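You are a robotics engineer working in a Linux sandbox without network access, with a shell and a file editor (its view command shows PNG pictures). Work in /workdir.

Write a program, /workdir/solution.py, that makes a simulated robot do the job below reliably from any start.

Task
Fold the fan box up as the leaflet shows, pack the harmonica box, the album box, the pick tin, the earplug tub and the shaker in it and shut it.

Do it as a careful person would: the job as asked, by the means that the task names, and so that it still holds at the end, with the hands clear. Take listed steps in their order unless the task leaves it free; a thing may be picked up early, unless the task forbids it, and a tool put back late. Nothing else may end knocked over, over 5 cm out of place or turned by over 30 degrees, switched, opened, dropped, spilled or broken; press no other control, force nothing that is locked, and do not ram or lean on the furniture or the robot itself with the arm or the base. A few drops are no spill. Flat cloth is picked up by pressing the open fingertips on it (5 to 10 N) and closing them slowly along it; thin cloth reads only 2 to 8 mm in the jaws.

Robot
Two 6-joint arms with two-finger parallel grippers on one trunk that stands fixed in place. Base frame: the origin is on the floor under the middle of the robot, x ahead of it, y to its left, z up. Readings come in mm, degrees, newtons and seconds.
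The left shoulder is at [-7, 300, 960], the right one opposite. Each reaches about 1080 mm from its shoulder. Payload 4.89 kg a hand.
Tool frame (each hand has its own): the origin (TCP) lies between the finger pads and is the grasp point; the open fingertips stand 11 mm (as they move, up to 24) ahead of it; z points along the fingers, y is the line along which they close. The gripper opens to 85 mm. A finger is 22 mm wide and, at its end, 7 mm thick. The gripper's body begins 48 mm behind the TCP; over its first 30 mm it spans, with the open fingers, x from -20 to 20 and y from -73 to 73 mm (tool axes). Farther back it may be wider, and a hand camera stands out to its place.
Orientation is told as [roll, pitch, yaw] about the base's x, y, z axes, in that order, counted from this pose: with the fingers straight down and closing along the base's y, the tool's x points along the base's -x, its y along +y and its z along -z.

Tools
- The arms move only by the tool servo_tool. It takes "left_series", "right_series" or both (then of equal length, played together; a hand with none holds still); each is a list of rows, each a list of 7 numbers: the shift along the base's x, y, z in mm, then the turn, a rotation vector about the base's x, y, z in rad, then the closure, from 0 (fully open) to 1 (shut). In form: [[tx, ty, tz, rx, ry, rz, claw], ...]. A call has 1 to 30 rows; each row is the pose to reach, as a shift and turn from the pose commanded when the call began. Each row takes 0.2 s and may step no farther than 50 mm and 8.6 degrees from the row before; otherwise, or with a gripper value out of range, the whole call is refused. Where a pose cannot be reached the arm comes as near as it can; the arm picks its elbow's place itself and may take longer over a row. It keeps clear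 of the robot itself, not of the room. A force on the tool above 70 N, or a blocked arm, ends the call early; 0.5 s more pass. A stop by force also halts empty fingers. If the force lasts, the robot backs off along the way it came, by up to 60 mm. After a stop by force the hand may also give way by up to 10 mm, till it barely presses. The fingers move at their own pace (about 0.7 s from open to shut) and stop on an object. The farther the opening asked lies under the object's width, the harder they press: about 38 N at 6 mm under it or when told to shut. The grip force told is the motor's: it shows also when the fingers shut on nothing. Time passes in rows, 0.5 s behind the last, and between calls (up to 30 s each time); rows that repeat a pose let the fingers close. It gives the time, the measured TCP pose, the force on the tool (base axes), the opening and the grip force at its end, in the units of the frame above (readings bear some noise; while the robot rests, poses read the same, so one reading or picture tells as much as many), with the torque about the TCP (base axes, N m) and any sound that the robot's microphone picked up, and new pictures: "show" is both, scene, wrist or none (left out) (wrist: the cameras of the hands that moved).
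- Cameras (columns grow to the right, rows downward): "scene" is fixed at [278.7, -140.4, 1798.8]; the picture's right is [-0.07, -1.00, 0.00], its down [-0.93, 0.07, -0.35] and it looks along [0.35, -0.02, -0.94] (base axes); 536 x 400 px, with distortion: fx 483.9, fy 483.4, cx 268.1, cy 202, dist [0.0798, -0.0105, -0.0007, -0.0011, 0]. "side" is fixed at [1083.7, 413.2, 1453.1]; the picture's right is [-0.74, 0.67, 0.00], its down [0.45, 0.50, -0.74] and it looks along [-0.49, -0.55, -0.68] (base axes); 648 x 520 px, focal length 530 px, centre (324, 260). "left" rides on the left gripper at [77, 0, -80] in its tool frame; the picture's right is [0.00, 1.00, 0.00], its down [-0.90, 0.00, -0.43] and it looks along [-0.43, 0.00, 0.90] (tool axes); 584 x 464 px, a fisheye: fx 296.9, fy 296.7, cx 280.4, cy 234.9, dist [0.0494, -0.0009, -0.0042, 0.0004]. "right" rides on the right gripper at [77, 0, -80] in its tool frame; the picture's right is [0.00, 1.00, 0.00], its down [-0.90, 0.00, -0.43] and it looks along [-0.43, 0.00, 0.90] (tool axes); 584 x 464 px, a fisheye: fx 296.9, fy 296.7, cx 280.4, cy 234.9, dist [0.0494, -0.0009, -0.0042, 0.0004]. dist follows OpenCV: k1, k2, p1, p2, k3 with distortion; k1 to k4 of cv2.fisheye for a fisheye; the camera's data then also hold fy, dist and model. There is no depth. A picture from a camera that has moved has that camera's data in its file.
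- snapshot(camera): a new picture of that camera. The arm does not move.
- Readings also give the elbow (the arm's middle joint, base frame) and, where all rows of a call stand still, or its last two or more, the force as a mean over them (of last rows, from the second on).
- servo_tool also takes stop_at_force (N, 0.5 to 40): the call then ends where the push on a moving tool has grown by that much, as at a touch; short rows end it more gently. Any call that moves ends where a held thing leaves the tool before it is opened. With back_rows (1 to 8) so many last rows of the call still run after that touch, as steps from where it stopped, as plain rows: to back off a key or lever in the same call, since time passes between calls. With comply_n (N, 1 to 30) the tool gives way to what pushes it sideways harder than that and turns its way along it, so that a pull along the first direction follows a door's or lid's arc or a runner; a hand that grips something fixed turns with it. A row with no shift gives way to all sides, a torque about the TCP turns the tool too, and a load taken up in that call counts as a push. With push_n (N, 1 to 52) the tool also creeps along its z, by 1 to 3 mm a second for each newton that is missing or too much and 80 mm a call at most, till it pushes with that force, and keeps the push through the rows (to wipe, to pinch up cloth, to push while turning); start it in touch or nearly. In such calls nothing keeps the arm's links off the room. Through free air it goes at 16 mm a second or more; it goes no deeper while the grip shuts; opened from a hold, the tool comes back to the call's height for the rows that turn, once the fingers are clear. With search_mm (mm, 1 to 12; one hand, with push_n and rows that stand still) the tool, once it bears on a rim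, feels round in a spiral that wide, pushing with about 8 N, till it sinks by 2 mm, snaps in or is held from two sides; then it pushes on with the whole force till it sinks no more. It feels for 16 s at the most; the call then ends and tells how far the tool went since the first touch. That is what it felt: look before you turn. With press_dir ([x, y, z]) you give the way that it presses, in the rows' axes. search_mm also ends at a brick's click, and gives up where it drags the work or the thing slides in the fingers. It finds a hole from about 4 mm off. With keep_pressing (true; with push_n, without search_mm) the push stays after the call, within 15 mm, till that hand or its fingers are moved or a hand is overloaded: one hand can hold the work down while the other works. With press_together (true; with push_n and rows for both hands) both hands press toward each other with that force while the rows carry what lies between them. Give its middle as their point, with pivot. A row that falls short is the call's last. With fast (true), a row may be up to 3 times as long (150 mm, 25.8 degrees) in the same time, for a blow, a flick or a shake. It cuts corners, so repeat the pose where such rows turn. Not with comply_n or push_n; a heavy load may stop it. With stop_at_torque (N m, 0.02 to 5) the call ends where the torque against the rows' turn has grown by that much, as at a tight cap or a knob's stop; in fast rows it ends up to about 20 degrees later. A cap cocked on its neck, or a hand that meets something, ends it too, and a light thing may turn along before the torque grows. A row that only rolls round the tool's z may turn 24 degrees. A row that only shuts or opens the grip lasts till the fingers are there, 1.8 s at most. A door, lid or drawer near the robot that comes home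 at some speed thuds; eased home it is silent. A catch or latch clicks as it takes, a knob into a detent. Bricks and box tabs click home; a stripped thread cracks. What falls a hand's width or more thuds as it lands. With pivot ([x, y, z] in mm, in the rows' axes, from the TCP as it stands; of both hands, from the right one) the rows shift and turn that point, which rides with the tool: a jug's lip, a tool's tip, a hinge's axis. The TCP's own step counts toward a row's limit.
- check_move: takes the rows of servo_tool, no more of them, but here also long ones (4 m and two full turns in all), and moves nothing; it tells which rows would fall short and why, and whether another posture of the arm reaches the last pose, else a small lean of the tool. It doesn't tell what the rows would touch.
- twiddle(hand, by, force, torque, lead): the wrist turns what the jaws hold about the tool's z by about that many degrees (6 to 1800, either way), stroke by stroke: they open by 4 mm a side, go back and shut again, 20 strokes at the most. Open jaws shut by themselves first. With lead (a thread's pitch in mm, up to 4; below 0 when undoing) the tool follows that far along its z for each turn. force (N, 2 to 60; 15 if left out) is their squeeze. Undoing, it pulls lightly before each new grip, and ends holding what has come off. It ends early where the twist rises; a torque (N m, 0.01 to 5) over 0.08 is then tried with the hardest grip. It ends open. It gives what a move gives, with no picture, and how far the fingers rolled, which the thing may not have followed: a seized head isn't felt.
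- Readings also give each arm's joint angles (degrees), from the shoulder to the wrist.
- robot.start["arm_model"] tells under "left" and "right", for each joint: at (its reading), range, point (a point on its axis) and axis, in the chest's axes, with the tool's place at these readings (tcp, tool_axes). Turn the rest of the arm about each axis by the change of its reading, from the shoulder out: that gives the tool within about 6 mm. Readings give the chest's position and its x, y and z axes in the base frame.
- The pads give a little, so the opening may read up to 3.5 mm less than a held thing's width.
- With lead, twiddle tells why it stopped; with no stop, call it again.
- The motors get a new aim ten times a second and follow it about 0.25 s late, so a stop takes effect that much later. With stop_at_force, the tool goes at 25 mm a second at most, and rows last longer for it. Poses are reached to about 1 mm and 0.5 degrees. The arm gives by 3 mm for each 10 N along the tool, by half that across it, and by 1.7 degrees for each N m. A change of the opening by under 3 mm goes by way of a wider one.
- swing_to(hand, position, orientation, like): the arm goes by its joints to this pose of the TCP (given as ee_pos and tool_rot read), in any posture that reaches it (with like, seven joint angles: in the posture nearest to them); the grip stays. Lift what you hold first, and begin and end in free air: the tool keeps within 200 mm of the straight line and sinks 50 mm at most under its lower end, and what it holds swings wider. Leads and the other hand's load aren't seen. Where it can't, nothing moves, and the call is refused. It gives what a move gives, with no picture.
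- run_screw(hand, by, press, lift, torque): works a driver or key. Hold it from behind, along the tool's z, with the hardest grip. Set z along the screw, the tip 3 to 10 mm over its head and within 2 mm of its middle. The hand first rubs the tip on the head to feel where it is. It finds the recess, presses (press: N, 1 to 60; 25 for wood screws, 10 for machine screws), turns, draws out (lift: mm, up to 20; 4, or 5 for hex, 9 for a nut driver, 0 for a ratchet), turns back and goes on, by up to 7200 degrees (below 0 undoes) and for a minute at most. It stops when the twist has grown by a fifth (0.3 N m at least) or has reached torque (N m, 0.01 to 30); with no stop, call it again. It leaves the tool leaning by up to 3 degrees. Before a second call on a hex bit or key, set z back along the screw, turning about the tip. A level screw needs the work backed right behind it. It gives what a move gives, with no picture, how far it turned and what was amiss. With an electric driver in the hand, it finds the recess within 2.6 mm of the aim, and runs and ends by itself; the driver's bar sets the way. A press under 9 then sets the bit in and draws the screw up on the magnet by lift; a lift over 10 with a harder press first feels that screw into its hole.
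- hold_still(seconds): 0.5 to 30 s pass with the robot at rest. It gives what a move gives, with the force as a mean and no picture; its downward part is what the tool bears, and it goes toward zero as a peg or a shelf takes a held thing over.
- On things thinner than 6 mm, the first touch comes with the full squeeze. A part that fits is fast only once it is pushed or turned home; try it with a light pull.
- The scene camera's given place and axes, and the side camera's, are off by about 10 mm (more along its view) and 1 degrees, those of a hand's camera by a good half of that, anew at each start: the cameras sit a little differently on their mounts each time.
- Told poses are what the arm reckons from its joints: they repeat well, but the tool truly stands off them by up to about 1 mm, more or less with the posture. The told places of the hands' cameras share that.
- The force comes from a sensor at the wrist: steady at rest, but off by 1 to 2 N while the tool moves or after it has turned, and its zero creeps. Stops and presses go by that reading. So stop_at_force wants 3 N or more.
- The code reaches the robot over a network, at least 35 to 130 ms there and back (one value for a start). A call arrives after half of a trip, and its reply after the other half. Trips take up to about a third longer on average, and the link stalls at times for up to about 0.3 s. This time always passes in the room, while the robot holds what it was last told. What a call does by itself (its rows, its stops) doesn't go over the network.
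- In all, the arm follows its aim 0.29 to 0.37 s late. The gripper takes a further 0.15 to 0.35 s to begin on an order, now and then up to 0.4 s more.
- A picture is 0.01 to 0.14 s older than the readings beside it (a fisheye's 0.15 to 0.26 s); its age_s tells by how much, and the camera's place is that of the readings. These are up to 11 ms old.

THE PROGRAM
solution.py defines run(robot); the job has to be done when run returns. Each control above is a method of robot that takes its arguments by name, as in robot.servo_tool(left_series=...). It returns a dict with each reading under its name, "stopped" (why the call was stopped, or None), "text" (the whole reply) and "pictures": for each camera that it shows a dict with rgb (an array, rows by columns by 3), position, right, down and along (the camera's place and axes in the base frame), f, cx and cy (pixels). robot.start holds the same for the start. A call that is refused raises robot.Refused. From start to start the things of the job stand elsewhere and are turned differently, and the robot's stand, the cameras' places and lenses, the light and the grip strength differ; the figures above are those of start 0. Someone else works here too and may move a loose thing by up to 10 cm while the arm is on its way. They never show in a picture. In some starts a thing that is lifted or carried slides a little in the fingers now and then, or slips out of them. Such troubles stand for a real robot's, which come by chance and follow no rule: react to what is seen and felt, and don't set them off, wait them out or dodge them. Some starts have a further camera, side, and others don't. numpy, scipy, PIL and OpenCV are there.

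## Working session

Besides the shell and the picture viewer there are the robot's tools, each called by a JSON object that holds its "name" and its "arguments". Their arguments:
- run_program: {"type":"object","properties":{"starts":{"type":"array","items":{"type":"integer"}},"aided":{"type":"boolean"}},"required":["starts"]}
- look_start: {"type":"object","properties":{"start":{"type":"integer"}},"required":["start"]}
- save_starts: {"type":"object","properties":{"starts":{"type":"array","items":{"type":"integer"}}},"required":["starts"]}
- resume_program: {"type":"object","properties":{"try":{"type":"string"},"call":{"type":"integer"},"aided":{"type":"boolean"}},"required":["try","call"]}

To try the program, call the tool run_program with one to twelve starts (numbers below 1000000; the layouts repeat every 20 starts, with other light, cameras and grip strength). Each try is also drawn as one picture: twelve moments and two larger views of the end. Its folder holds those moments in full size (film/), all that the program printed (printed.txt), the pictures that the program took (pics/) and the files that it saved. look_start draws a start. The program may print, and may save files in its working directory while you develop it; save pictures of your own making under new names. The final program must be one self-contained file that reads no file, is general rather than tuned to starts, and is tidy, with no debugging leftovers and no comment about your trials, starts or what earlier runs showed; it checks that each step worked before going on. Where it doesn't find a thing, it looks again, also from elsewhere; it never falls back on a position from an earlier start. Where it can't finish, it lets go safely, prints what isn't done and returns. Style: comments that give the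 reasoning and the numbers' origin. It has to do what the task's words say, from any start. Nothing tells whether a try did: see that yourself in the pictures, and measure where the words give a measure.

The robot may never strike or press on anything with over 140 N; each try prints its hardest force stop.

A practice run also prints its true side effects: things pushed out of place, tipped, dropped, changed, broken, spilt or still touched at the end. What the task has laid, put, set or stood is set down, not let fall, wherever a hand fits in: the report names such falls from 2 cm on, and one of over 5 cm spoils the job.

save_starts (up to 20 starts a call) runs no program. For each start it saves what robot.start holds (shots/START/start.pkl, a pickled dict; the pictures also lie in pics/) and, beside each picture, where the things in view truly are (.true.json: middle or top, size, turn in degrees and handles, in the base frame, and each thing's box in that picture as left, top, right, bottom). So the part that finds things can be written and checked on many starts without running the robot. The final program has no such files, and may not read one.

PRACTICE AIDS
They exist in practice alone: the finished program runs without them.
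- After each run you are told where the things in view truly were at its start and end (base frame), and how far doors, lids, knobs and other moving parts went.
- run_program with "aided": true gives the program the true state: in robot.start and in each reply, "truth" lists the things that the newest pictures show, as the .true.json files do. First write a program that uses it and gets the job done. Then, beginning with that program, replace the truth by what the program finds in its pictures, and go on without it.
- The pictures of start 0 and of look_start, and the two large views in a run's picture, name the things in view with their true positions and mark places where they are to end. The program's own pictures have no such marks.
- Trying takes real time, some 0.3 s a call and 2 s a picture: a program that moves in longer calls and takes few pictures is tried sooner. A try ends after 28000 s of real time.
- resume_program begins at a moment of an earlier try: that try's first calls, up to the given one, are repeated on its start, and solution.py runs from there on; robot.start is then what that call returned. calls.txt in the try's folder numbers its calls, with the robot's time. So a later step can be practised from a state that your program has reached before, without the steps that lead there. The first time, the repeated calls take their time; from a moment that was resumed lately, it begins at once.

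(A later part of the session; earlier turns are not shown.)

```bash
cd /workdir && cat src/1_model.py src/4_arms.py
```

```text
"""Fold the fan box as its leaflet shows, pack five things in it and shut it.

Lengths are in mm, angles in degrees, forces in N. Most places are told in the
box frame: its origin lies on the table under the middle of the box's floor,
x points away from the robot, y from the front wall toward the lid, z up.
A hand's place is that of its fingertips, since they do the folding.
"""
import re
from collections import namedtuple

import cv2
import numpy as np
from scipy.spatial.transform import Rotation

LEFT, RIGHT = HANDS = ("left", "right")
OTHER = {LEFT: RIGHT, RIGHT: LEFT}
NEAR, FAR = -1, 1    # the sign of x
FRONT, BACK = -1, 1  # the sign of y


class Trouble(Exception):
    """A step did not work, and trying it again did not help."""


# ------------------------------------------------------------------ geometry

def turn(axis, degrees):
    return Rotation.from_euler(axis, degrees, degrees=True).as_matrix()


def swing(vector):
    """The rotation matrix of a rotation vector in degrees."""
    return cv2.Rodrigues(np.radians(np.asarray(vector, float)))[0]


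def frame(origin, axes):
    matrix = np.eye(4)
    matrix[:3, :3], matrix[:3, 3] = axes, origin
    return matrix


def level_frame(x, y, z, yaw):
    return frame((x, y, z), swing((0, 0, yaw)))


def apply(matrix, points):
    return np.asarray(points, float) @ matrix[:3, :3].T + matrix[:3, 3]


def unit(vectors):
    return vectors / (np.linalg.norm(vectors, axis=-1, keepdims=True) + 1e-9)


def polar(radius, degrees):
    return radius * np.array([np.cos(np.radians(degrees)), np.sin(np.radians(degrees))])


def span(half, step):
    """Values a step apart from about -half to half, with 0 among them."""
    count = round(half / step)
    return np.arange(-count, count + 1) * float(step)


def grid(*axes):
    return np.stack(np.meshgrid(*axes, indexing="ij"), -1).reshape(-1, len(axes))


def ramp(values, zero, one):
    return np.clip((values - zero) / (one - zero), 0, 1)


# --------------------------------------------------------------- the fan box
# Sizes were measured in rectified hand-camera pictures of the flat blank.

CARD = 2.8                     # thickness
SIDE_X, SIDE_HEIGHT = 91.5, 48.0
EAR_Y = 93.2
WALL_Y = 96.6                  # creases of the front and the back wall
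TOP_Y, INNER_Y, FRONT_END = 144.4, 151.1, 197.5
DOUBLE_WALL_Y = -93.3          # the middle of the rolled-over front wall
LID_Y = 144.8
WING_X, WING_DEPTH = 86.7, 39.8
FLAP_Y, FLAP_DEPTH = 327.5, 38.5
TABLE_Z = 740.0                # a desk's usual height; the survey measures it


class Panel:
    """A convex piece of the blank that hangs by a crease on its parent.

    The crease lies `offset` from the origin along `outward`; a positive angle
    folds the panel up. All is told for the blank lying flat.
    """

    def __init__(self, parent, outward, offset, outline):
        self.parent = parent
        self.outward = np.array([*outward, 0.0])
        self.crease = self.outward * offset + (0, 0, CARD / 2)
        corners = cv2.convexHull(np.float32(outline))[:, 0].astype(float)
        corners = np.c_[corners, np.full(len(corners), CARD / 2)]
        sides = np.roll(corners, -1, 0) - corners
        normals = unit(np.cross(sides, (0, 0, 1)))
        # The panel as half spaces, planes @ point <= limits, to cast rays at.
        self.planes = np.vstack([normals, (0, 0, 1), (0, 0, -1)])
        self.limits = np.r_[np.sum(normals * corners, 1), CARD, 0]
        # Points 5 mm apart along the rim, each with its outward normal.
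        counts = np.maximum(np.linalg.norm(sides, axis=1) // 5, 1).astype(int)
        shares = np.concatenate([(np.arange(n) + 0.5) / n for n in counts])
        self.rim = np.repeat(corners, counts, 0) + np.repeat(sides, counts, 0) * shares[:, None]
        self.normals = np.repeat(normals, counts, 0)

    def fold(self, angle):
        axes = swing(np.cross(self.outward, (0, 0, 1)) * angle)
        return frame(self.crease - axes @ self.crease, axes)


def cut_blank():
    """All panels by name, each after its parent."""
    def across(*half):
        return [(sign * x, y) for x, y in half for sign in (NEAR, FAR)]

    flap_end = FLAP_Y + FLAP_DEPTH
    panels = {
        "floor": Panel(None, (0, 1), 0, across((SIDE_X, -WALL_Y), (SIDE_X, WALL_Y))),
        "front wall": Panel("floor", (0, -1), WALL_Y, across((SIDE_X, -WALL_Y), (SIDE_X, -TOP_Y))),
        "wall top": Panel("front wall", (0, -1), TOP_Y, across((88.5, -TOP_Y), (88.5, -INNER_Y))),
        "inner wall": Panel("wall top", (0, -1), INNER_Y, across((88.5, -INNER_Y), (85.7, -FRONT_END))),
        "back wall": Panel("floor", (0, 1), WALL_Y, across((SIDE_X, WALL_Y), (SIDE_X, LID_Y))),
        "lid": Panel("back wall", (0, 1), LID_Y, across((WING_X, LID_Y), (WING_X, FLAP_Y))),
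        "flap": Panel("lid", (0, 1), FLAP_Y, across((81.5, FLAP_Y), (76.8, 347), (70, flap_end))),
    }
    top, tip = SIDE_X + SIDE_HEIGHT, WING_X + WING_DEPTH
    side = [(SIDE_X, -94.5), (top, -94.5), (top, 94.5), (SIDE_X, 94.5)]
    wing = [(WING_X, 150.5), (102, 156), (113, 168.5), (121.5, 183), (tip, 196), (tip, 304), (WING_X, 319.5)]
    tab = [(34, -FRONT_END), (66, -FRONT_END), (64, -200.3), (36, -200.3)]
    for x in (NEAR, FAR):
        panels["side", x] = Panel("floor", (x, 0), SIDE_X, np.multiply(side, (x, 1)))
        panels["wing", x] = Panel("lid", (x, 0), WING_X, np.multiply(wing, (x, 1)))
        panels["tab", x] = Panel("inner wall", (0, -1), FRONT_END, np.multiply(tab, (x, 1)))
        for y, end in ((FRONT, 153.5), (BACK, 148)):
            ear = [(94, EAR_Y), (137.5, EAR_Y), (137.5, end - 18), (127.5, end), (94, end)]
            panels["ear", x, y] = Panel(("side", x), (0, y), EAR_Y, np.multiply(ear, (x, y)))
    return panels


PANELS = cut_blank()
PLACE_KEYS = ("x", "y", "z", "yaw")


def box_frame(state):
    """A state maps PLACE_KEYS, the creases and the camera errors to numbers."""
    return level_frame(*(state[key] for key in PLACE_KEYS))


def panel_frames(state):
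    frames = {None: box_frame(state)}
    for name, panel in PANELS.items():
        angle = state.get(name)
        frames[name] = frames[panel.parent] @ panel.fold(angle) if angle else frames[panel.parent]
    return frames


def first_hit(frames, eye, targets):
    """Where rays first meet the box: 0 at the eye, 1 at the target, inf if never."""
    nearest = np.full(len(targets), np.inf)
    for name, panel in PANELS.items():
        inverse = np.linalg.inv(frames[name])
        start = apply(inverse, eye)
        rates = (apply(inverse, targets) - start) @ panel.planes.T + 1e-12
        times = (panel.limits - panel.planes @ start) / rates
        enter = np.where(rates < 0, times, 0).max(1)
        leave = np.where(rates > 0, times, np.inf).min(1)
        nearest = np.where(enter < leave, np.minimum(nearest, enter), nearest)
    return nearest


def silhouette(frames, eye):
    """The points of the box that stand out against the background from the eye.

    Gives their panels' numbers, their places on the flat blank, and in the base
    frame the direction of their edge and that toward the background. Slits
    under 6 mm are left out: they show shadow, not the table.
    """
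    owners, flat, world, along = [], [], [], []
    for number, (name, panel) in enumerate(PANELS.items()):
        for face in (-CARD / 2, CARD / 2):
            owners.append(np.full(len(panel.rim), number))
            flat.append(panel.rim + (0, 0, face))
            world.append(apply(frames[name], flat[-1]))
            along.append(np.cross(panel.normals, (0, 0, 1)) @ frames[name][:3, :3].T)
    owners, flat, world, along = map(np.concatenate, (owners, flat, world, along))
    across = unit(np.cross(along, world - eye))
    free = {by: np.isinf(first_hit(frames, eye, world + by * across)) for by in (-6, -0.1, 0.1, 6)}
    sign = 1 * (free[0.1] & free[6]) - 1 * (free[-0.1] & free[-6])
    keep = sign != 0
    return owners[keep], flat[keep], along[keep], (across * sign[:, None])[keep]


def in_world(frames, owners, flat):
    matrices = np.array([frames[name] for name in PANELS])[owners]
    return np.einsum("nij,nj->ni", matrices[:, :3, :3], flat) + matrices[:, :3, 3]


# ---------------------------------------------------------------------- arms

STIFFNESS = 2.8   # N per mm by which a fingertip is kept from its aim
FINGER = 11.0     # half a finger's width
OPEN = 85.0
ROWS = 30         # the most that one call takes
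DOWN = np.diag([-1.0, 1.0, -1.0])
# From the arm's model: where its first, upright axis stands, how far an upright
# tool reaches from there, and how far the fingertips are from the wrist.
FIRST_AXIS = {LEFT: (60.0, 420.0), RIGHT: (60.0, -420.0)}
REACH, HAND_LENGTH = 895.0, 263.0

Pose = namedtuple("Pose", "place axes gap", defaults=[0])


def tool(yaw=0, lean=(0, 0)):
    """Fingers down, turned by yaw, the wrist leaning toward x and y by so much.

    At yaw 0 the fingers close along y, with the camera on the robot's side.
    """
    return swing((-lean[1], lean[0], 0)) @ turn("z", yaw) @ DOWN


def tip_length(gap):
    """How far the tips stand ahead of the TCP: they swing on 57.5 mm links."""
    return np.sqrt(57.5 ** 2 - (gap / 2 - 5.7) ** 2) - 33


class Arms:
    """Moves the fingertips through poses that are told in `self.frame`."""

    def __init__(self, robot):
        self.robot, self.reply = robot, robot.start
        self.frame = np.eye(4)
        self.clicks = 0
        self.aims = {hand: self.reading(hand) for hand in HANDS}

    def reading(self, hand):
        return Pose(np.array(self.reply[f"{hand}_ee_pos"], float),
                    turn("xyz", self.reply[f"{hand}_tool_rot"]) @ DOWN,
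                    min(self.reply[f"{hand}_finger_gap"], OPEN))

    def to_tcp(self, pose):
        axes = self.frame[:3, :3] @ pose.axes
        return Pose(apply(self.frame, pose.place) - axes[:, 2] * tip_length(pose.gap), axes, pose.gap)

    def to_tip(self, tcp):
        inverse = np.linalg.inv(self.frame)
        return Pose(apply(inverse, tcp.place + tcp.axes[:, 2] * tip_length(tcp.gap)),
                    inverse[:3, :3] @ tcp.axes, tcp.gap)

    def measured(self, hand):
        return self.to_tip(self.reading(hand))

    def aim(self, hand, shift=(0, 0, 0)):
        pose = self.to_tip(self.aims[hand])
        return pose._replace(place=pose.place + shift)

    def raised(self, hand, height):
        return self.aim(hand, (0, 0, max(0, height - self.aim(hand).place[2])))

    def force(self, hand):
        """Its zero shifts by 3 to 4 N as the tool turns, so use differences."""
        told = self.reply.get(f"{hand}_mean force", self.reply[f"{hand}_contact_force"])
        return self.frame[:3, :3].T @ told

    def holds(self, hand):
        return self.reading(hand).gap > self.aims[hand].gap + 1.5

    def take(self, reply):
        self.reply = reply
        self.clicks += reply["text"].count("click")

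    def wait(self, seconds):
        self.take(self.robot.hold_still(seconds=seconds))

    def rows(self, ways, step):
        """Poses along these ways of the TCP, at most `step` mm and 7.5 degrees apart."""
        rows = {hand: [self.aims[hand]] for hand in ways}
        for leg in range(max(map(len, ways.values()))):
            legs = {}
            for hand, way in ways.items():
                start, end = rows[hand][-1], way[min(leg, len(way) - 1)]
                legs[hand] = start, end, Rotation.from_matrix(end.axes @ start.axes.T).as_rotvec(degrees=True)
            count = 1 + int(max(max(np.linalg.norm(end.place - start.place) / step, np.linalg.norm(twist) / 7.5)
                                for start, end, twist in legs.values()))
            for hand, (start, end, twist) in legs.items():
                rows[hand] += [Pose(start.place + (end.place - start.place) * share,
                                    swing(twist * share) @ start.axes,
                                    start.gap + (end.gap - start.gap) * share)
                               for share in np.arange(1, count + 1) / count]
        return {hand: poses[1:] for hand, poses in rows.items()}

    def encode(self, hand, pose):
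        aim = self.aims[hand]
        twist = Rotation.from_matrix(pose.axes @ aim.axes.T).as_rotvec()
        return np.r_[pose.place - aim.place, twist, np.clip(1 - pose.gap / OPEN, 0, 1)].tolist()

    def move(self, ways, step=35, rest=1, carrying=False, **options):
        """Move each hand through its list of poses; tell if it got to the end.

        It doesn't at a touch that `stop_at_force` asked for, or where a carried
        thing slips out. Card that yields between the fingers is also reported as
        a thing leaving the tool; then the move is taken up again, and the other
        hand is given back the press that every stop takes from it.
        """
        rows = self.rows({hand: [self.to_tcp(pose) for pose in way] for hand, way in ways.items()}, step)
        rows = {hand: poses + poses[-1:] * rest for hand, poses in rows.items()}
        stops = 0
        while any(rows.values()):
            series = {f"{hand}_series": [self.encode(hand, pose) for pose in poses[:ROWS]]
                      for hand, poses in rows.items()}
            self.take(self.robot.servo_tool(**series, **options))
            stop = self.reply["stopped"]
            if not stop:
                self.aims.update({hand: poses[:ROWS][-1] for hand, poses in rows.items()})
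                rows = {hand: poses[ROWS:] for hand, poses in rows.items()}
                continue
            row = re.search(r"in row (\d+)", stop)
            done, stops = int(row[1]) if row else 1, stops + 1
            for hand in HANDS:
                poses = rows.get(hand, [self.aims[hand]])
                rows[hand] = poses[done:] or poses[-1:]
                self.aims[hand] = self.reading(hand)._replace(gap=rows[hand][0].gap)
            if "as was asked" in stop:
                return False
            if "left the tool" not in stop or stops > 10:
                raise Trouble(f"a move was {stop}")
            if carrying and not any(map(self.holds, ways)):
                return False
            rows = self.rows(rows, step)
        return True

    def go(self, hand, *poses, **options):
        return self.move({hand: poses}, **options)

    def grip(self, hand, gap):
        """Open or close the fingers with their tips kept in place; gives the gap."""
        self.go(hand, self.aim(hand)._replace(gap=gap), rest=4)
        return self.measured(hand).gap

    def view(self, hand):
        return View(hand, self.robot.snapshot(camera=hand)["pictures"][hand])
```

```bash
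cd /workdir && cat src/2_vision.py src/5_bench.py
```

```text
# ------------------------------------------------------------------ pictures

def sample(image, pixels):
    """The image's values at (column, row) pairs; 0 outside it."""
    flat = np.float32(np.clip(pixels, -9, 9999)).reshape(-1, 2)
    padded = np.pad(flat, ((0, 1024 - len(flat) % 1024), (0, 0))).reshape(-1, 1024, 2)
    values = cv2.remap(image, padded, None, cv2.INTER_LINEAR)
    return values.ravel()[:len(flat)].reshape(np.shape(pixels)[:-1])


class View:
    """A picture with its camera, and what its colours tell.

    Cast and brightness differ from picture to picture, so each colour is taken
    as a log ratio to the green table top in the same picture: `warm` for red
    over green, `yellow` for green over blue, `light` for green alone. Card then
    reads about (0.37, 0.11, 0.2), and the table spreads by 0.06 about zero.
    """

    def __init__(self, camera, picture):
        self.camera, self.lens = camera, picture
        self.told = frame(picture["position"],
                          np.transpose([picture[key] for key in ("right", "down", "along")]))
        rgb = np.float32(picture["rgb"])
        # 6 grey levels are added so that the grain in black gives no colour.
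        red, green, blue = cv2.split(np.log(cv2.GaussianBlur(rgb, (0, 0), 0.8) + 6))
        warm, yellow = red - green, green - blue
        greenish = (warm < -0.03) & (yellow > -0.03) & (yellow - warm > 0.22) & (green > 3.9)
        if greenish.sum() < 500:
            greenish = warm <= np.percentile(warm, 1)
        self.warm, self.yellow, self.light = (
            channel - np.median(channel[greenish]) for channel in (warm, yellow, green))
        self.glare = rgb.min(2) > 210  # overexposed white has lost the picture's cast
        lit = ramp(self.light, -1.5, -1.1) * ~self.glare
        self.table = lit * ramp(np.hypot(self.warm, 0.6 * self.yellow), 0.2, 0.12)
        self.card = ramp(self.light, -1.1, -0.8) * ramp(self.warm, 0.22, 0.3) * ramp(self.yellow, -0.06, 0.02)
        # Linear in the table's share of a pixel: 1 on the table, 0 on card of
        # any brightness. Its steepest rise is the edge, to a fraction of a pixel.
        balanced = rgb / np.median(rgb[greenish], axis=0)
        self.share = (1.45 * balanced[..., 1] - balanced[..., 0]) / 0.45
        # A cut edge shows the card's flutes as a row of small dark holes.
        holes = cv2.morphologyEx(self.light, cv2.MORPH_BLACKHAT, np.ones((9, 9)))
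        self.flutes = cv2.GaussianBlur(ramp(holes, 0.1, 0.5) * ramp(self.light + holes, -1.0, -0.7), (0, 0), 1.5)

    def pose(self, state):
        """The camera's frame, with the error of its mount taken out."""
        error = [state.get((self.camera, axis), 0.0) for axis in range(6)]
        return self.told @ frame(error[:3], swing(error[3:]))

    def eye(self, state):
        return self.pose(state)[:3, 3]

    def project(self, state, points):
        """Pixels of base-frame points, by OpenCV's fisheye model."""
        x, y, z = np.moveaxis(apply(np.linalg.inv(self.pose(state)), points), -1, 0)
        radius = np.hypot(x, y) + 1e-9
        angle = np.arctan2(radius, z)
        scale = angle * np.polyval([*self.lens["dist"][::-1], 1], np.minimum(angle, 1.6) ** 2) / radius
        return np.stack([self.lens["f"] * x * scale + self.lens["cx"],
                         self.lens["fy"] * y * scale + self.lens["cy"]], -1)


# ----------------------------------------------------------- finding the box

Edges = namedtuple("Edges", "view owners flat normals pixels missed")


def match_edges(view, state, reach):
    """Look up to `reach` pixels across the box's outline for card next to table.

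    `missed` counts the points where the picture plainly says otherwise. Points
    behind the fingers or in front of the room's floor count neither way.
    """
    frames = panel_frames(state)
    owners, flat, along, outward = silhouette(frames, view.eye(state))
    world = in_world(frames, owners, flat)
    pixels = view.project(state, world)
    tangents = unit(view.project(state, world + along) - pixels)
    normals = tangents[:, ::-1] * (1, -1)
    normals *= np.sign(np.sum(normals * (view.project(state, world + outward) - pixels), 1))[:, None]
    steps = span(reach, 0.5)

    def profile(image, ahead):
        line = pixels[:, None] + normals[:, None] * (steps + ahead)[:, None]
        return np.mean([sample(image, line + tangents[:, None] * by) for by in (-1.5, 0, 1.5)], 0)

    # The dark cut edge of the card may be 6 pixels wide; card lies behind it.
    inside = np.maximum(profile(view.card, -3), profile(view.card, -8))
    plausible = (profile(view.table, 3) > 0.6) & (profile(view.table, -3) < 0.4) & (inside > 0.5)
    rise = np.maximum(profile(view.share, 0.75) - profile(view.share, -0.75), 0)
    best = np.argmax(rise * plausible, 1)
    weights = rise ** 2 * (np.abs(steps - steps[best, None]) <= 1.5) + 1e-9
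    offsets = weights @ steps / weights.sum(1)
    found = (rise * plausible).max(1) > 0.08
    missed = ~found & (sample(view.table, pixels - 4 * normals) > 0.6)
    pixels = pixels + normals * offsets[:, None]
    return Edges(view, owners[found], flat[found], normals[found], pixels[found], missed.sum())


def edge_errors(matches, state):
    frames = panel_frames(state)
    return np.concatenate([
        np.sum((m.view.project(state, in_world(frames, m.owners, m.flat)) - m.pixels) * m.normals, 1)
        for m in matches])


Fit = namedtuple("Fit", "state count share")


def fit_outline(views, state, spreads, reaches=(12, 6, 3)):
    """Adjust the state's entries named in `spreads` till the outline fits.

    Each spread says how far that entry may be off. Gauss-Newton steps with
    Cauchy weights keep stray edges from counting. The fit tells how many
    points of the outline, and what share of them, agree within 1.5 pixels.
    """
    keys, scales = list(spreads), np.array(list(spreads.values()), float)
    start = np.array([state.get(key, 0.0) for key in keys])

    def changed(change):
        return {**state, **dict(zip(keys, start + change * scales))}

    change = np.zeros(len(keys))
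    for reach in reaches:
        matches = [match_edges(view, changed(change), reach) for view in views]
        errors = edge_errors(matches, changed(change))
        slopes = np.transpose([edge_errors(matches, changed(change + 0.01 * nudge)) - errors
                               for nudge in np.eye(len(keys))]) / 0.01
        for _ in range(8):
            weighted = slopes.T / (1 + (4 * errors / reach) ** 2)
            step = np.linalg.solve(weighted @ slopes + np.eye(len(keys)), -weighted @ errors - change)
            change, errors = change + step, errors + slopes @ step
    count = int(np.sum(np.abs(errors) < 1.5))
    return Fit(changed(change), count, count / (len(errors) + sum(m.missed for m in matches) + 1))


def rim_score(view, state, inner, outer):
    """Gains where card lies just inside a rim and table outside; loses at table inside."""
    inner, outer = view.project(state, inner), view.project(state, outer)
    return np.sum(sample(view.card, inner) * sample(view.table, outer) - sample(view.table, inner), -1)


def rims(frames, outward, names=PANELS):
    return np.vstack([apply(frames[name], PANELS[name].rim + outward * PANELS[name].normals) for name in names])


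def search_box(views, state, distance, degrees):
    """Try places and turns round the given one, coarse to fine; give the best."""
    frames = panel_frames({**state, "x": 0, "y": 0, "z": 0, "yaw": 0})
    for step in (24, 8, 3):
        depth = max(0.7 * step, 4)
        pairs = np.array([rims(frames, by)[::6] for by in (-depth, depth)])
        places = grid(span(distance, step), span(distance, step), [0]) + box_frame(state)[:3, 3]
        # 0.22 degrees move the blank's ends, 260 mm from its middle, by 1 mm.
        yaws = state["yaw"] + span(degrees, 0.22 * step)
        scores = np.array([
            sum(rim_score(view, state, *(pairs @ turn("z", yaw).T)[:, None] + places[:, None]) for view in views)
            for yaw in yaws])
        yaw, place = np.unravel_index(scores.argmax(), scores.shape)
        state = {**state, "x": places[place, 0], "y": places[place, 1], "yaw": yaws[yaw]}
        distance, degrees = 1.4 * step, 0.35 * step
    return state


def fold_angle(view, state, name, lowest, highest):
    """The angle of a crease at which outline and cut edges fit the picture best."""
    panel, eye = PANELS[name], view.eye(state)
    cut = panel.normals @ panel.outward > -0.9
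    # A panel that hangs on this one unfolded turns with it.
    names = [name] + [other for other in PANELS if PANELS[other].parent == name and not state.get(other)]

    def score(angle):
        frames = panel_frames({**state, name: angle})
        rim = apply(frames[name], panel.rim[cut])
        facing = np.sum(panel.normals[cut] @ frames[name][:3, :3].T * unit(eye - rim), 1)
        flutes = sample(view.flutes, view.project(state, rim)) @ (facing > 0.2)
        return 3 * flutes + rim_score(view, state, rims(frames, -3, names), rims(frames, 3, names))

    return max(np.arange(lowest, highest + 1, 2.0), key=score)


def table_corner(views, state):
    """The base-frame x of the table's near edge and y of its right end."""
    xs, ys = state["x"] + span(350, 2), state["y"] + span(850, 2)
    points = grid(xs, ys, [state["z"]]).reshape(len(xs), len(ys), 3)
    green = np.max([sample(view.table, view.project(state, points)) for view in views], 0)
    # 8 mm of wood frame the green.
    return [places[np.argmax(shares > 0.3 * shares.max())] - 8
            for places, shares in ((xs, green.mean(1)), (ys, green.mean(0)))]


# ------------------------------------------------------- looking at the bench

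TRIES = 3
CLEAR = 75.0  # a fingertip this high passes over the 51 mm walls

# A hand camera sits about 6 mm and 0.7 degrees off its told place.
MOUNT_SPREADS = {(hand, axis): 6.0 if axis < 3 else 0.7 for hand in HANDS for axis in range(6)}
# A hand that holds the card down leans to its own side, to leave the other room.
HOLDING = {LEFT: tool(lean=(0, 35)), RIGHT: tool(lean=(0, -35))}


class Bench:
    """The arms, and what their cameras have found out about box and things."""

    def __init__(self, robot):
        self.arms = Arms(robot)
        self.edge = None  # base-frame x of the table's near edge
        self.end = None   # base-frame y of its right end
        self.spots = {}   # each thing's frame where it was last seen
        # Until the blank is found, its frame is the middle of the arms' reach.
        self.adopt({"x": 650.0, "y": 0.0, "z": TABLE_Z, "yaw": 0.0})

    def adopt(self, state):
        self.state = state
        self.arms.frame = box_frame(state)

    def from_base(self, x, y, height, axes, gap=0):
        """The box-frame pose of a place over the table told in the base frame."""
        inverse = np.linalg.inv(self.arms.frame)
        return Pose(apply(inverse, (x, y, self.state["z"] + height)), inverse[:3, :3] @ axes, gap)

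    def off_wall(self, pose):
        """The right hand's pose, leaning as far as keeps the forearm off the wall.

        The forearm ends 127 mm right of the wrist and 100 mm behind it. With its
        thickness it has to stay 55 mm inside the table's end, where the wall is.
        """
        tip = apply(self.arms.frame, pose.place)
        for lean in range(40):
            wrist = tip[:2] + (0, polar(HAND_LENGTH, lean)[1])
            x, y = wrist - FIRST_AXIS[RIGHT]
            heading = np.arctan2(y, x) - np.arcsin(127 / np.hypot(x, y))
            if wrist[1] - 127 * np.cos(heading) - 100 * np.sin(heading) > self.end + 55:
                break
        return pose._replace(axes=turn("x", -lean) @ pose.axes)

    def find_blank(self):
        """Find the flat blank roughly, from where the hands are or from higher up."""
        arms, start = self.arms, self.state
        for x in (None, 480, 720):
            if x:
                arms.move({LEFT: [self.from_base(x, 150, 330, tool())],
                           RIGHT: [self.from_base(x, -200, 330, tool())]}, rest=2)
            views = [arms.view(hand) for hand in HANDS]
            fit = fit_outline(views, search_box(views, start, 260, 55),
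                              {"x": 20, "y": 20, "yaw": 5, **MOUNT_SPREADS}, (16, 12, 6, 3))
            if fit.count > 120 and fit.share > 0.75:
                self.adopt({key: fit.state[key] for key in PLACE_KEYS})
                return
        raise Trouble("the flat fan box is not to be seen")

    def survey(self):
        """Measure the blank, the table and both cameras' mounts together.

        Views with the hand turned and tilted tell the mount's error from the
        blank's place. They only agree if nobody moved the blank meanwhile.
        """
        stations = (((10, 110, 190, tool()), (0, -330, 200, tool())),
                    ((0, 260, 130, tool(-90)), (0, -150, 130, tool(90))),
                    ((0, 170, 110, HOLDING[LEFT]), (30, -70, 120, tool())),
                    ((-10, 70, 120, tool()), (0, -100, 100, HOLDING[RIGHT])))
        for _ in range(TRIES):
            self.find_blank()
            views = []
            for station in stations:
                self.arms.move({hand: [self.from_base(self.state["x"] + x, self.state["y"] + y, height, axes)]
                                for hand, (x, y, height, axes) in zip(HANDS, station)}, rest=2)
                views += [self.arms.view(hand) for hand in HANDS]
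            fit = fit_outline(views, self.state, {"x": 20, "y": 20, "z": 15, "yaw": 5, **MOUNT_SPREADS},
                              (24, 12, 6, 3, 3))
            if fit.count > 700 and fit.share > 0.85:
                self.adopt(fit.state)
                self.edge, self.end = table_corner(views, self.state)
                self.note_things(views[1], THINGS)
                return
        raise Trouble("the views of the flat box do not agree")

    def track(self, view):
        """Measure the box's place anew in this view; tell if that worked.

        A fit near the known place competes with one after a wider search, since
        someone may have moved the box by 10 cm.
        """
        spreads = {"x": 8, "y": 8, "yaw": 3, **{name: 5 for name in PANELS if self.state.get(name)}}
        fit = fit_outline([view], self.state, spreads)
        rival = fit_outline([view], search_box([view], self.state, 130, 30), spreads)
        if rival.count * rival.share > 1.15 * fit.count * fit.share:
            fit = rival
        if fit.count < 35 or fit.share < 0.6:
            return False
        self.adopt({**self.state, **{key: fit.state[key] for key in PLACE_KEYS}})
        return True

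    def look(self, hand, *poses):
        """Go through the poses, measure the box from there and give the view."""
        for _ in range(TRIES):
            if poses:
                self.arms.go(hand, *poses, rest=2)
            view = self.arms.view(hand)
            if self.track(view):
                return view
            poses = [self.arms.aim(hand, (-15, 0, 60))]
        raise Trouble("the fan box is out of sight or out of shape")

    def angle(self, view, name, lowest=0, highest=120):
        self.state[name] = fold_angle(view, self.state, name, lowest, highest)
        return self.state[name]

    def note_things(self, view, things, askew=False):
        """Note where those of the things lie that the view shows, and list them."""
        y = view.eye(self.state)[1]
        # The leaflet stands from 320 mm behind the edge on.
        area = self.edge, self.edge + 325, max(y - 420, self.end), y + 420
        found = {thing: find_thing(view, self.state, thing, area, askew) for thing in things}
        found = {thing: spot for thing, spot in found.items() if spot is not None}
        self.spots.update(found)
        return list(found)

    def seek(self, things):
        """Look over the table with the right hand till all these things are seen."""
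        missing = list(things)
        middle = np.mean([spot[1, 3] for thing, spot in self.spots.items() if thing in things]
                         or self.state["y"] - 350)
        # 200 mm up the camera takes in the table's depth.
        stations = ((140, middle, 0), (210, middle + 60, 0), (90, middle, -45),
                    (150, self.state["y"] - 100, 0), (150, self.end + 180, 0))
        for askew in (False, True):
            for x, y, yaw in stations:
                y = min(y, self.state["y"])  # short of the raised lid
                self.arms.go(RIGHT, self.arms.raised(RIGHT, 90),
                             self.off_wall(self.from_base(self.edge + x, y, 200, tool(yaw))), rest=2)
                seen = self.note_things(self.arms.view(RIGHT), missing, askew)
                missing = [thing for thing in missing if thing not in seen]
                if not missing:
                    return
        raise Trouble(f"the {missing[0].name} is not to be seen")

    def things_end(self):
        """The base-frame y up to which the things lie on the table."""
        return max(apply(spot, footprint(thing))[:, 1].max() for thing, spot in self.spots.items())
```

```bash
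cd /workdir && cat src/6_fold.py src/8_shut.py src/9_run.py
```

```text
# ------------------------------------------------------------------- folding
# A crease springs back to about 0.58 of the angle it was bent to, less 8
# degrees. So whatever has to stay upright is bent over to 160 degrees or more.

def hold_down(bench, hand, x, y, *way, force=40):
    """Pin the card to the table, and look at it with the other hand from the way's end."""
    arms, axes = bench.arms, HOLDING[hand]
    for _ in range(TRIES):
        start = arms.raised(hand, 14)
        arms.go(hand, start, Pose((x, y, start.place[2]), axes), Pose((x, y, 14), axes), step=25)
        free = arms.force(hand)[2]
        # The leaning tips touch at a height of 4. An arm is softer the farther
        # it reaches, so the force that is still missing is added afterward.
        arms.go(hand, Pose((x, y, 4 - force / STIFFNESS), axes), step=5, rest=2)
        missing = force - (arms.force(hand)[2] - free)
        if missing > 0.7 * force:
            raise Trouble("the holding hand does not feel the card")
        arms.go(hand, arms.aim(hand, (0, 0, -missing / 2.2)), step=5)
        bench.look(OTHER[hand], *way)
        if np.linalg.norm(arms.aim(hand).place[:2] - (x, y)) < 15:
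            return
        arms.go(hand, arms.raised(hand, CLEAR))
    raise Trouble("the box does not stay under the holding hand")


class Hinge:
    """Poses of a shut, upright finger whose side face works on a panel.

    The side is flat; the finger's back is rounded and rides up on card.
    """

    def __init__(self, name, length, y=0):
        self.name, self.length = name, length
        self.outward = PANELS[name].outward
        self.origin = PANELS[name].crease * (1, 1, 0) + (0, y, 0)
        self.axes = tool(-90 * self.outward[1])

    def at(self, out, height):
        return Pose(self.origin + self.outward * (out + FINGER) + (0, 0, height), self.axes)

    def arc(self, radius, angles, above=CARD / 2):
        return [self.at(*polar(radius, angle) + (0, above)) for angle in angles]


def lift_edge(bench, hand, hinge, viewpoint, force=24):
    """Break a flat panel's crease, so that its edge stands off the table.

    No finger gets under flat card. Pressed against the cut edge, though, it
    takes the edge up by friction; the other hand pins the blank against that.
    """
    arms, holder, outside = bench.arms, OTHER[hand], hinge.length + 6
    # The edge is only 2.8 mm high, so the table's height is felt on the card.
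    arms.go(hand, hinge.at(-16, 60), hinge.at(-16, 9), rest=0)
    arms.go(hand, hinge.at(-16, -0.5), step=4, rest=2)
    hinge.origin[2] = arms.measured(hand).place[2] - 2.5
    for _ in range(TRIES + 1):
        start = arms.raised(hand, 12)
        arms.go(hand, start, hinge.at(outside, start.place[2]), hinge.at(outside, 0.7), step=15, rest=2)
        free = arms.force(hand)
        radius = hinge.length - force / STIFFNESS
        # The holder leans into the push, or the blank would creep away with it.
        brace = hinge.outward * force / 8
        arms.move({hand: [hinge.at(radius, 0.7)], holder: [arms.aim(holder, brace)]}, step=4, rest=2)
        radius -= np.clip((force - (arms.force(hand) - free) @ hinge.outward) / STIFFNESS, -3, 4)
        arms.go(hand, *hinge.arc(radius, np.linspace(0, 49, 8), 0.9), step=5)
        still_on_edge = np.linalg.norm(arms.force(hand) - free) > 5
        height = 0.75 * radius + 7
        arms.move({hand: [hinge.at(0.9 * hinge.length, height), hinge.at(outside + 3, height),
                          hinge.at(outside + 3, CLEAR)], holder: [arms.aim(holder, -brace)]}, step=12, rest=0)
        bench.state[hinge.name] = 12 * still_on_edge
        bench.look(hand, viewpoint)
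        if still_on_edge:
            return
        force += 2
    raise Trouble("the card's edge does not come up")


def fold_up(bench, hinge, bend, seconds, viewpoint, least):
    """Sweep a panel up with the left hand, on along `bend`, and hold it there.

    It is done when the panel, seen from the viewpoint, stays at `least` degrees.
    """
    arms, scale = bench.arms, hinge.length / 48
    rise = [hinge.at(hinge.length + 9, 3), hinge.at(42 * scale, 3),
            hinge.at(31 * scale, 16 * scale), hinge.at(15 * scale, 28 * scale)]
    for _ in range(TRIES):
        if bench.state.get(hinge.name, 0) < 10:
            lift_edge(bench, LEFT, hinge, viewpoint)
        arms.go(LEFT, hinge.at(hinge.length + 9, CLEAR), hinge.at(hinge.length + 9, 20), rest=0)
        arms.go(LEFT, *rise, *bend, step=9)
        if seconds:
            arms.wait(seconds)
        arms.go(LEFT, *bend[::-1], hinge.at(20, 42), hinge.at(22, CLEAR), step=15, rest=0)
        bench.state[hinge.name] = least + 10
        if bench.angle(bench.look(LEFT, viewpoint), hinge.name) >= least:
            return
    raise Trouble("a panel does not stay up")


def fold_side(bench, x):
    viewpoint = Pose((75 + 40 * x, 70, 120), tool())
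    hold_down(bench, RIGHT, -10 * x, -10, viewpoint)
    hinge = Hinge(("side", x), SIDE_HEIGHT, 10)
    # From 135 degrees on the ears drag on the blank; they give way and are left
    # bent back by 35. The last pose lies 8 mm inside the side, to press it on.
    bend = [hinge.at(*place) for place in ((0, 34), (-15, 33), (-26, 26), (-35.5, 12))]
    bench.state.update({("ear", x, y): -35 for y in (FRONT, BACK)})
    fold_up(bench, hinge, bend, 8, viewpoint, 80)


def slide_box(bench, hand, handle, viewpoint, x, y):
    """Pinch a standing wall and slide the box to (x, y), square to the table."""
    arms = bench.arms
    wide = handle._replace(gap=40)
    above = wide._replace(place=np.add(handle.place, (0, 0, 60)))
    for _ in range(TRIES + 1):
        bench.look(hand, viewpoint)
        state = bench.state
        if np.hypot(state["x"] - x, state["y"] - y) < 10 and abs(state["yaw"]) < 4:
            return
        arms.go(hand, above, wide, rest=0)
        if arms.grip(hand, 0) > 1:
            # Straight away from the things first, and only then the turn.
            for change in ({"y": max(y, state["y"])}, {"x": x, "y": y, "yaw": 0.0}):
                bench.adopt({**bench.state, **change})
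                if not arms.go(hand, handle, step=12, carrying=True):
                    short = arms.frame[:3, :3] @ (arms.measured(hand).place - handle.place)
                    bench.adopt({**bench.state, "x": bench.state["x"] + short[0], "y": bench.state["y"] + short[1]})
                    break
        arms.grip(hand, wide.gap)
        arms.go(hand, arms.raised(hand, CLEAR), rest=0)
    raise Trouble("the box does not follow the hand")


def fold_sides(bench):
    """Leaflet, step 2. The first side then serves as a handle.

    By it the blank goes where there is room to work: 50 mm clear of the things,
    away from the leaflet, and with its far edge in the left arm's reach.
    """
    arms, state = bench.arms, bench.state
    fold_side(bench, NEAR)
    bench.seek(THINGS)
    x = bench.edge + np.clip(710 - bench.edge, 95, 110)
    in_reach = FIRST_AXIS[LEFT][1] - np.sqrt(max(REACH ** 2 - (x + 160 - FIRST_AXIS[LEFT][0]) ** 2, 0))
    y = max(bench.things_end() + 250, in_reach, state["y"])
    slide_box(bench, LEFT, Pose((-SIDE_X - 0.5, 20, 18), tool(-90)), Pose((-10, 60, 120), tool(-45)), x, y)
    arms.move({LEFT: [Pose((60, 80, 120), tool())], RIGHT: [Pose((0, -100, 100), HOLDING[RIGHT])]})
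    fold_side(bench, FAR)


def fold_ear(bench, hand, x, y):
    """Sweep an ear inward, then press it against its side between the fingers."""
    def pad(inward, beyond, gap, height=26):
        """The inner pad stands so far inside the side and beyond the ear's crease."""
        return Pose((x * (SIDE_X + 1 - inward + gap / 2), y * (EAR_Y + beyond), height), tool(-90 * y), gap)

    arms = bench.arms
    arms.go(hand, pad(-48, 36, 0, CLEAR), pad(-48, 36, 0), step=30, rest=0)
    arms.go(hand, pad(0, 42, 0), pad(20, 30, 0), pad(20, 45, 0), *[pad(20, 45, 70)] * 3,
            pad(22, 25, 70), pad(25, 5, 70), pad(22, -15, 70), pad(18, -28, 70), step=11)
    # A gap of 16 mm, 43 mm from the crease, bends it to 164 degrees.
    arms.go(hand, pad(16, -32, 50), pad(16, -32, 35), pad(16, -32, 24), pad(15, -32, 16), step=5, rest=4)
    arms.go(hand, pad(20, -30, 50), pad(30, -10, 70), pad(30, 10, 70, 30), pad(30, 10, 70, CLEAR), step=15, rest=0)


def fold_ears(bench):
    """Leaflet, step 3. Each hand folds the pair on its side while the other holds."""
    arms = bench.arms
    for hand, y in ((LEFT, BACK), (RIGHT, FRONT)):
        viewpoint = Pose((0, 70 * y, 105), tool(-90 * y))
        if y == FRONT:
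            arms.move({RIGHT: [arms.raised(RIGHT, 20), Pose((0, -110, 90), HOLDING[RIGHT]), viewpoint],
                       LEFT: [arms.aim(LEFT), Pose((0, 100, 90), HOLDING[LEFT])]}, rest=2)
            bench.look(RIGHT)
        hold_down(bench, OTHER[hand], 0, -45 * y, force=36)
        waiting = (FAR, NEAR)
        for _ in range(TRIES):
            for x in waiting:
                fold_ear(bench, hand, x, y)
                bench.state.update({("ear", x, y): 92, ("side", x): 85})
            view = bench.look(hand, viewpoint)
            waiting = [x for x in waiting if bench.angle(view, ("ear", x, y), -50) < 75]
            if not waiting:
                break
        else:
            raise Trouble("an ear does not stay in")


def roll_front_wall(bench):
    """Leaflet, steps 4 and 5, while the left hand still pins the floor."""
    def pad(y, height, lean=0, gap=0):
        return Pose((0, y - gap / 2, height), tool(lean=(0, -lean)), gap)

    arms = bench.arms
    # More than 16 N would buckle the three panels in a row.
    lift_edge(bench, RIGHT, Hinge("wall top", FRONT_END - TOP_Y), Pose((0, -110, 105), tool(90)), 16)
    arms.go(RIGHT, pad(-210, 60, 35), pad(-210, 20, 35), rest=0)
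    # The finger leans in under the lifted edge and carries it over the ears.
    arms.go(RIGHT, pad(-210, 5, 35), pad(-196, 5, 35), pad(-188, 22, 35), pad(-175, 40, 35), pad(-158, 58, 35),
            pad(-135, 72, 30), pad(-115, 78, 20), pad(-103, 80, 15), pad(-90, 80, 10), pad(-78, 76, 5),
            pad(-68, 72), step=7, rest=2)
    # Then one finger backs the wall from outside, while the other turns the
    # inner wall down and draws it in.
    for y, height, gap in ((-68, 72, 50), (-60, 52, 50), (-60, 42, 42), (-65, 31, 34), (-75, 22, 24)):
        arms.go(RIGHT, pad(y, height, gap=gap), step=7, rest=2)
    # The tabs may scrape over the floor. So the pinch begins low and rises as it
    # closes: its friction then lifts the inner wall instead of wedging it.
    for low in (18, 13, 10):
        for y, height, gap in ((-79, low, 20), (-84, low + 1, 14), (-90, low + 4, 7), (DOUBLE_WALL_Y, low + 7, 0)):
            arms.go(RIGHT, pad(y, height, gap=gap), step=7, rest=2)
        if 6.5 < arms.measured(RIGHT).gap < 12:  # three layers of card and their play
            break
        arms.go(RIGHT, pad(-74, low + 7, gap=26), pad(-72, low - 4, gap=28), rest=3)
    else:
        raise Trouble("the inner wall did not roll over")
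    seat_tabs(bench)
    bench.state.update(dict.fromkeys(["front wall", "wall top", "inner wall", ("side", NEAR), ("side", FAR),
                                      ("ear", NEAR, FRONT), ("ear", FAR, FRONT)], 90))


def seat_tabs(bench):
    """Press the wall's top down with the left hand till both tabs click home.

    The right hand's pinch brings the tabs over their slots, but also clamps the
    inner wall. So it is eased in steps of 3 mm, the least that the fingers make
    directly: the wall has to slide down before it can spring inward.
    """
    def pinch(x, gap):
        return Pose((x, DOUBLE_WALL_Y, 24), tool(), gap)

    def press(y, height):
        return Pose((-70, y, height), tool(-90, (-25, 0)))

    arms = bench.arms
    arms.go(RIGHT, pinch(0, 17), pinch(0, 17), pinch(60, 17), pinch(60, 11), step=15, rest=3)
    arms.go(LEFT, arms.raised(LEFT, 20), Pose((0, 30, 80), HOLDING[LEFT]), press(-30, 85), press(-92.5, 70),
            press(-92.5, 60))
    for attempt in range(TRIES + 1):
        arms.grip(RIGHT, 0)
        arms.go(LEFT, press(-92, 31), step=3, rest=2)  # some 43 N on a top 51 mm high
        for gap in np.arange(4 + 0.8 * attempt, 14, 3.2):
            arms.grip(RIGHT, gap)
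        # Tabs that came down beside their slots are wedged as long as it presses.
        arms.go(LEFT, press(-92, 60), step=8)
        if arms.clicks >= 2:
            break
    arms.grip(RIGHT, 30)
    arms.move({LEFT: [press(-92, 70), press(0, 100), Pose((-40, 250, 130), tool())],
               RIGHT: [arms.aim(RIGHT), arms.raised(RIGHT, CLEAR)]})
    if arms.clicks < 2:
        raise Trouble("the tabs did not click into their slots")


def fold_wings_and_flap(bench):
    """Leaflet, step 6. The box first comes back, for the right hand to reach the lid."""
    arms = bench.arms
    bench.seek(THINGS)
    y = min(bench.state["y"], max(bench.things_end() + WALL_Y + 65, -30))
    slide_box(bench, RIGHT, Pose((0, DOUBLE_WALL_Y, 22), tool()), Pose((10, -110, 130), tool()), bench.state["x"], y)
    viewpoints = {NEAR: Pose((10, 320, 120), tool()), FAR: Pose((80, 320, 120), tool())}
    arms.move({LEFT: [viewpoints[NEAR]],
               RIGHT: [arms.aim(RIGHT), Pose((0, 50, 100), HOLDING[RIGHT]), Pose((0, 200, 60), HOLDING[RIGHT])]})
    for x, viewpoint in viewpoints.items():
        hold_down(bench, RIGHT, -10 * x, 235)
        # A wing has to stay upright by itself, or it would land on the side's top.
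        hinge = Hinge(("wing", x), WING_DEPTH, 248)
        fold_up(bench, hinge, hinge.arc(30, (90, 110, 130, 150, 161)), 5, viewpoint, 86)
    viewpoint = Pose((0, 310, 105), tool(-90))
    hold_down(bench, RIGHT, 0, 215, viewpoint)
    # Nothing latches the lid: the flap holds it by pressing on the front wall.
    # So it is bent just past upright, which leaves it its spring.
    hinge = Hinge("flap", FLAP_DEPTH)
    fold_up(bench, hinge, hinge.arc(28.5, (90, 105)), 0, viewpoint, 38)


def raise_back_wall(bench):
    """Leaflet, step 7. A push on the lid would bend the wrong crease, so the
    left hand takes the near wing and turns lid and back wall as one piece."""
    def on_wing(angle, gap=0, back=0):
        """The wing is held 4 degrees past upright, since it keeps any bend outward."""
        turned = PANELS["back wall"].fold(angle) @ PANELS["wing", NEAR].fold(4)
        return Pose(apply(turned, (-WING_X, 262 + back, 15 + back)), turned[:3, :3] @ tool(-90, (0, 45)), gap)

    arms, holding = bench.arms, HOLDING[RIGHT]
    arms.move({RIGHT: [arms.raised(RIGHT, 20), Pose((0, 200, 70), holding), Pose((30, 25, 85), holding)],
               LEFT: [Pose((-40, 340, 110), tool(-90))]}, rest=2)
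    bench.look(LEFT)
    hold_down(bench, RIGHT, 30, 25, force=22)
    for _ in range(TRIES):
        angle = bench.state.get("back wall", 0)
        arms.go(LEFT, on_wing(angle, 36, 70), on_wing(angle, 36), rest=0)
        if arms.grip(LEFT, 0) > 1 and arms.go(LEFT, *map(on_wing, np.linspace(angle, 91, 14)), carrying=True):
            arms.wait(6)  # held for a while, a crease keeps some 8 degrees more
            # The lid's weight brings it back to about 37 degrees: it is led there.
            arms.go(LEFT, *map(on_wing, range(84, 40, -7)), carrying=True)
        arms.grip(LEFT, 36)
        bench.state["back wall"] = 37
        away = arms.aim(LEFT, -70 * arms.aim(LEFT).axes[:, 2])
        view = bench.look(LEFT, away, Pose((-70, 230, 250), tool()))
        if bench.angle(view, "back wall", 0, 90) > 24:
            arms.move({RIGHT: [arms.raised(RIGHT, CLEAR), Pose((20, -10, 130), tool())],
                       LEFT: [Pose((-70, 400, 250), tool(-90))]})
            return
    raise Trouble("the back wall does not stay up")


# ------------------------------------------------------------------ shutting

def lid_point(wall, lid, along):
    """A point on the middle line of the lid's outside, so far from its crease."""
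    return apply(PANELS["back wall"].fold(wall) @ PANELS["lid"].fold(lid), (0, LID_Y + along, 0))


def behind_lid(wall, lid, along, lean):
    """The shut left hand, with its side against the lid."""
    axes = tool(-90, (0, lean))
    return Pose(lid_point(wall, lid, along) + axes[:, 0] * FINGER, axes)


def astride(lid, back=0, up=0):
    """The open left hand with one fingertip behind the back wall, one on the lid.

    The first is a fence, 4 mm off the wall and 15 mm under the lid's crease. So
    the hand leans 10 degrees more than the lid slopes.
    """
    axes = tool(lean=(0, 100 - lid))
    return Pose((0, WALL_Y + 5.5 + back, 35 + up) - axes[:, 1] * OPEN / 2, axes, OPEN)


def shoehorn(y, height=61, lean=15):
    """The right fingers' sides as a slope that ends at y, just over the front wall."""
    axes = tool(90, (0, -lean))
    return Pose((0, y, height) + axes[:, 0] * FINGER, axes, 40)


def swing_lid_over(bench):
    """Push the lid from behind till it leans over the box, which the right hand holds."""
    arms = bench.arms
    handle = Pose((0, DOUBLE_WALL_Y, 28), tool(), 30)
    below = max(bench.state["back wall"] - 22, 12)
    entry = behind_lid(below, 0, 215, 45)
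    arms.move({RIGHT: [at_height(handle, 90)], LEFT: [entry._replace(place=(0, 400, 200))]}, rest=2)
    bench.look(RIGHT)
    arms.move({RIGHT: [at_height(handle, 70), handle], LEFT: [arms.aim(LEFT), entry]})
    if arms.grip(RIGHT, 0) < 6:
        raise Trouble("the front wall is not between the fingers")
    way = ((below, 0, 160, 45), (25, 0, 160, 45), (35, 0, 160, 45), (45, 2, 160, 45), (55, 3, 160, 45),
           (65, 6, 155, 40), (75, 8, 150, 35), (85, 10, 145, 30), (90, 15, 140, 25), (90, 22, 135, 20))
    arms.go(LEFT, *(behind_lid(*place) for place in way), step=15, rest=2)
    arms.grip(RIGHT, handle.gap)
    arms.go(RIGHT, at_height(handle, 62), Pose((0, -150, 75), tool(), 30), shoehorn(-130, 30, 35), rest=0)
    # Out of the lid's way, the right hand still keeps the box from sliding off.
    arms.go(RIGHT, shoehorn(-WALL_Y - 2, 30, 35), step=8)
    arms.go(LEFT, behind_lid(90, 35, 120, 20), behind_lid(90, 48, 100, 25),
            Pose(lid_point(90, 52, 90), tool(lean=(0, 30))), astride(70, 8, 16), astride(72, 3, 1), astride(73),
            step=10)
    arms.go(RIGHT, shoehorn(-150, 30, 35), shoehorn(-150), rest=0)


def tuck_flap(bench):
    """Lead the flap in behind the front wall and press the lid; tell if it is home."""
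    arms = bench.arms
    arms.go(LEFT, astride(73))
    # Both hands give way, which leaves the flap's edge 10 mm inside the wall.
    arms.go(RIGHT, shoehorn(-120), shoehorn(-74), step=6, rest=2)
    arms.go(LEFT, *map(astride, (76, 79, 82, 85)), rest=2)
    arms.go(RIGHT, shoehorn(-150), step=15)
    arms.go(LEFT, *map(astride, (88, 91, 94)), rest=2)
    hand = arms.measured(LEFT)
    return (hand.place - hand.axes[:, 1] * OPEN / 2)[2] < lid_point(90, 86, 80)[2]


def shut(bench):
    """Leaflet, step 8."""
    arms = bench.arms
    swing_lid_over(bench)
    if not any(tuck_flap(bench) for _ in range(TRIES)):
        raise Trouble("the lid does not go home")
    arms.wait(10)  # for the creases to set
    arms.go(LEFT, astride(90, 5, 5), astride(90, 10, 70), step=15, rest=0)
    bench.state.update(dict.fromkeys(["back wall", "lid", "flap", ("wing", NEAR), ("wing", FAR)], 90))
    arms.move({LEFT: [Pose((-60, 220, 170), tool(), OPEN)], RIGHT: [Pose((0, -170, 110), tool())]})
    arms.wait(3)
    if bench.angle(bench.look(RIGHT), "lid", 30, 96) < 84:
        raise Trouble("the lid does not stay shut")


# ------------------------------------------------------------------- the job

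STEPS = (
    ("find the flat box", Bench.survey),
    ("fold the sides up", fold_sides),
    ("fold the ears in", fold_ears),
    ("fold the front wall up and roll it over", roll_front_wall),
    ("fold the wings and the flap up", fold_wings_and_flap),
    ("fold the back wall up", raise_back_wall),
    ("pack the five things", pack),
    ("shut the lid", shut),
)


def let_go(arms):
    """Set down what is held, ease the fingers and lift both hands clear."""
    if arms.holds(RIGHT) and arms.aim(RIGHT).gap > 0:
        set_down(arms, GRIP_HEIGHT)
    eased = {hand: arms.measured(hand) for hand in HANDS}
    eased = {hand: pose._replace(gap=min(pose.gap + 15, OPEN)) for hand, pose in eased.items()}
    arms.move({hand: [pose] for hand, pose in eased.items()}, rest=4)
    arms.move({hand: [arms.raised(hand, 290)] for hand in HANDS}, step=15)  # over an upright lid


def run(robot):
    bench = Bench(robot)
    for number, (_, step) in enumerate(STEPS):
        try:
            step(bench)
        except (Trouble, robot.Refused) as trouble:
            print(f"Stopped: {trouble}. Not done: {'; '.join(name for name, _ in STEPS[number:])}.")
            try:
                let_go(bench.arms)
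            except (Trouble, robot.Refused) as further:
                print(f"The hands may not be clear: {further}.")
            return
    print("The fan box is folded, packed and shut.")
```

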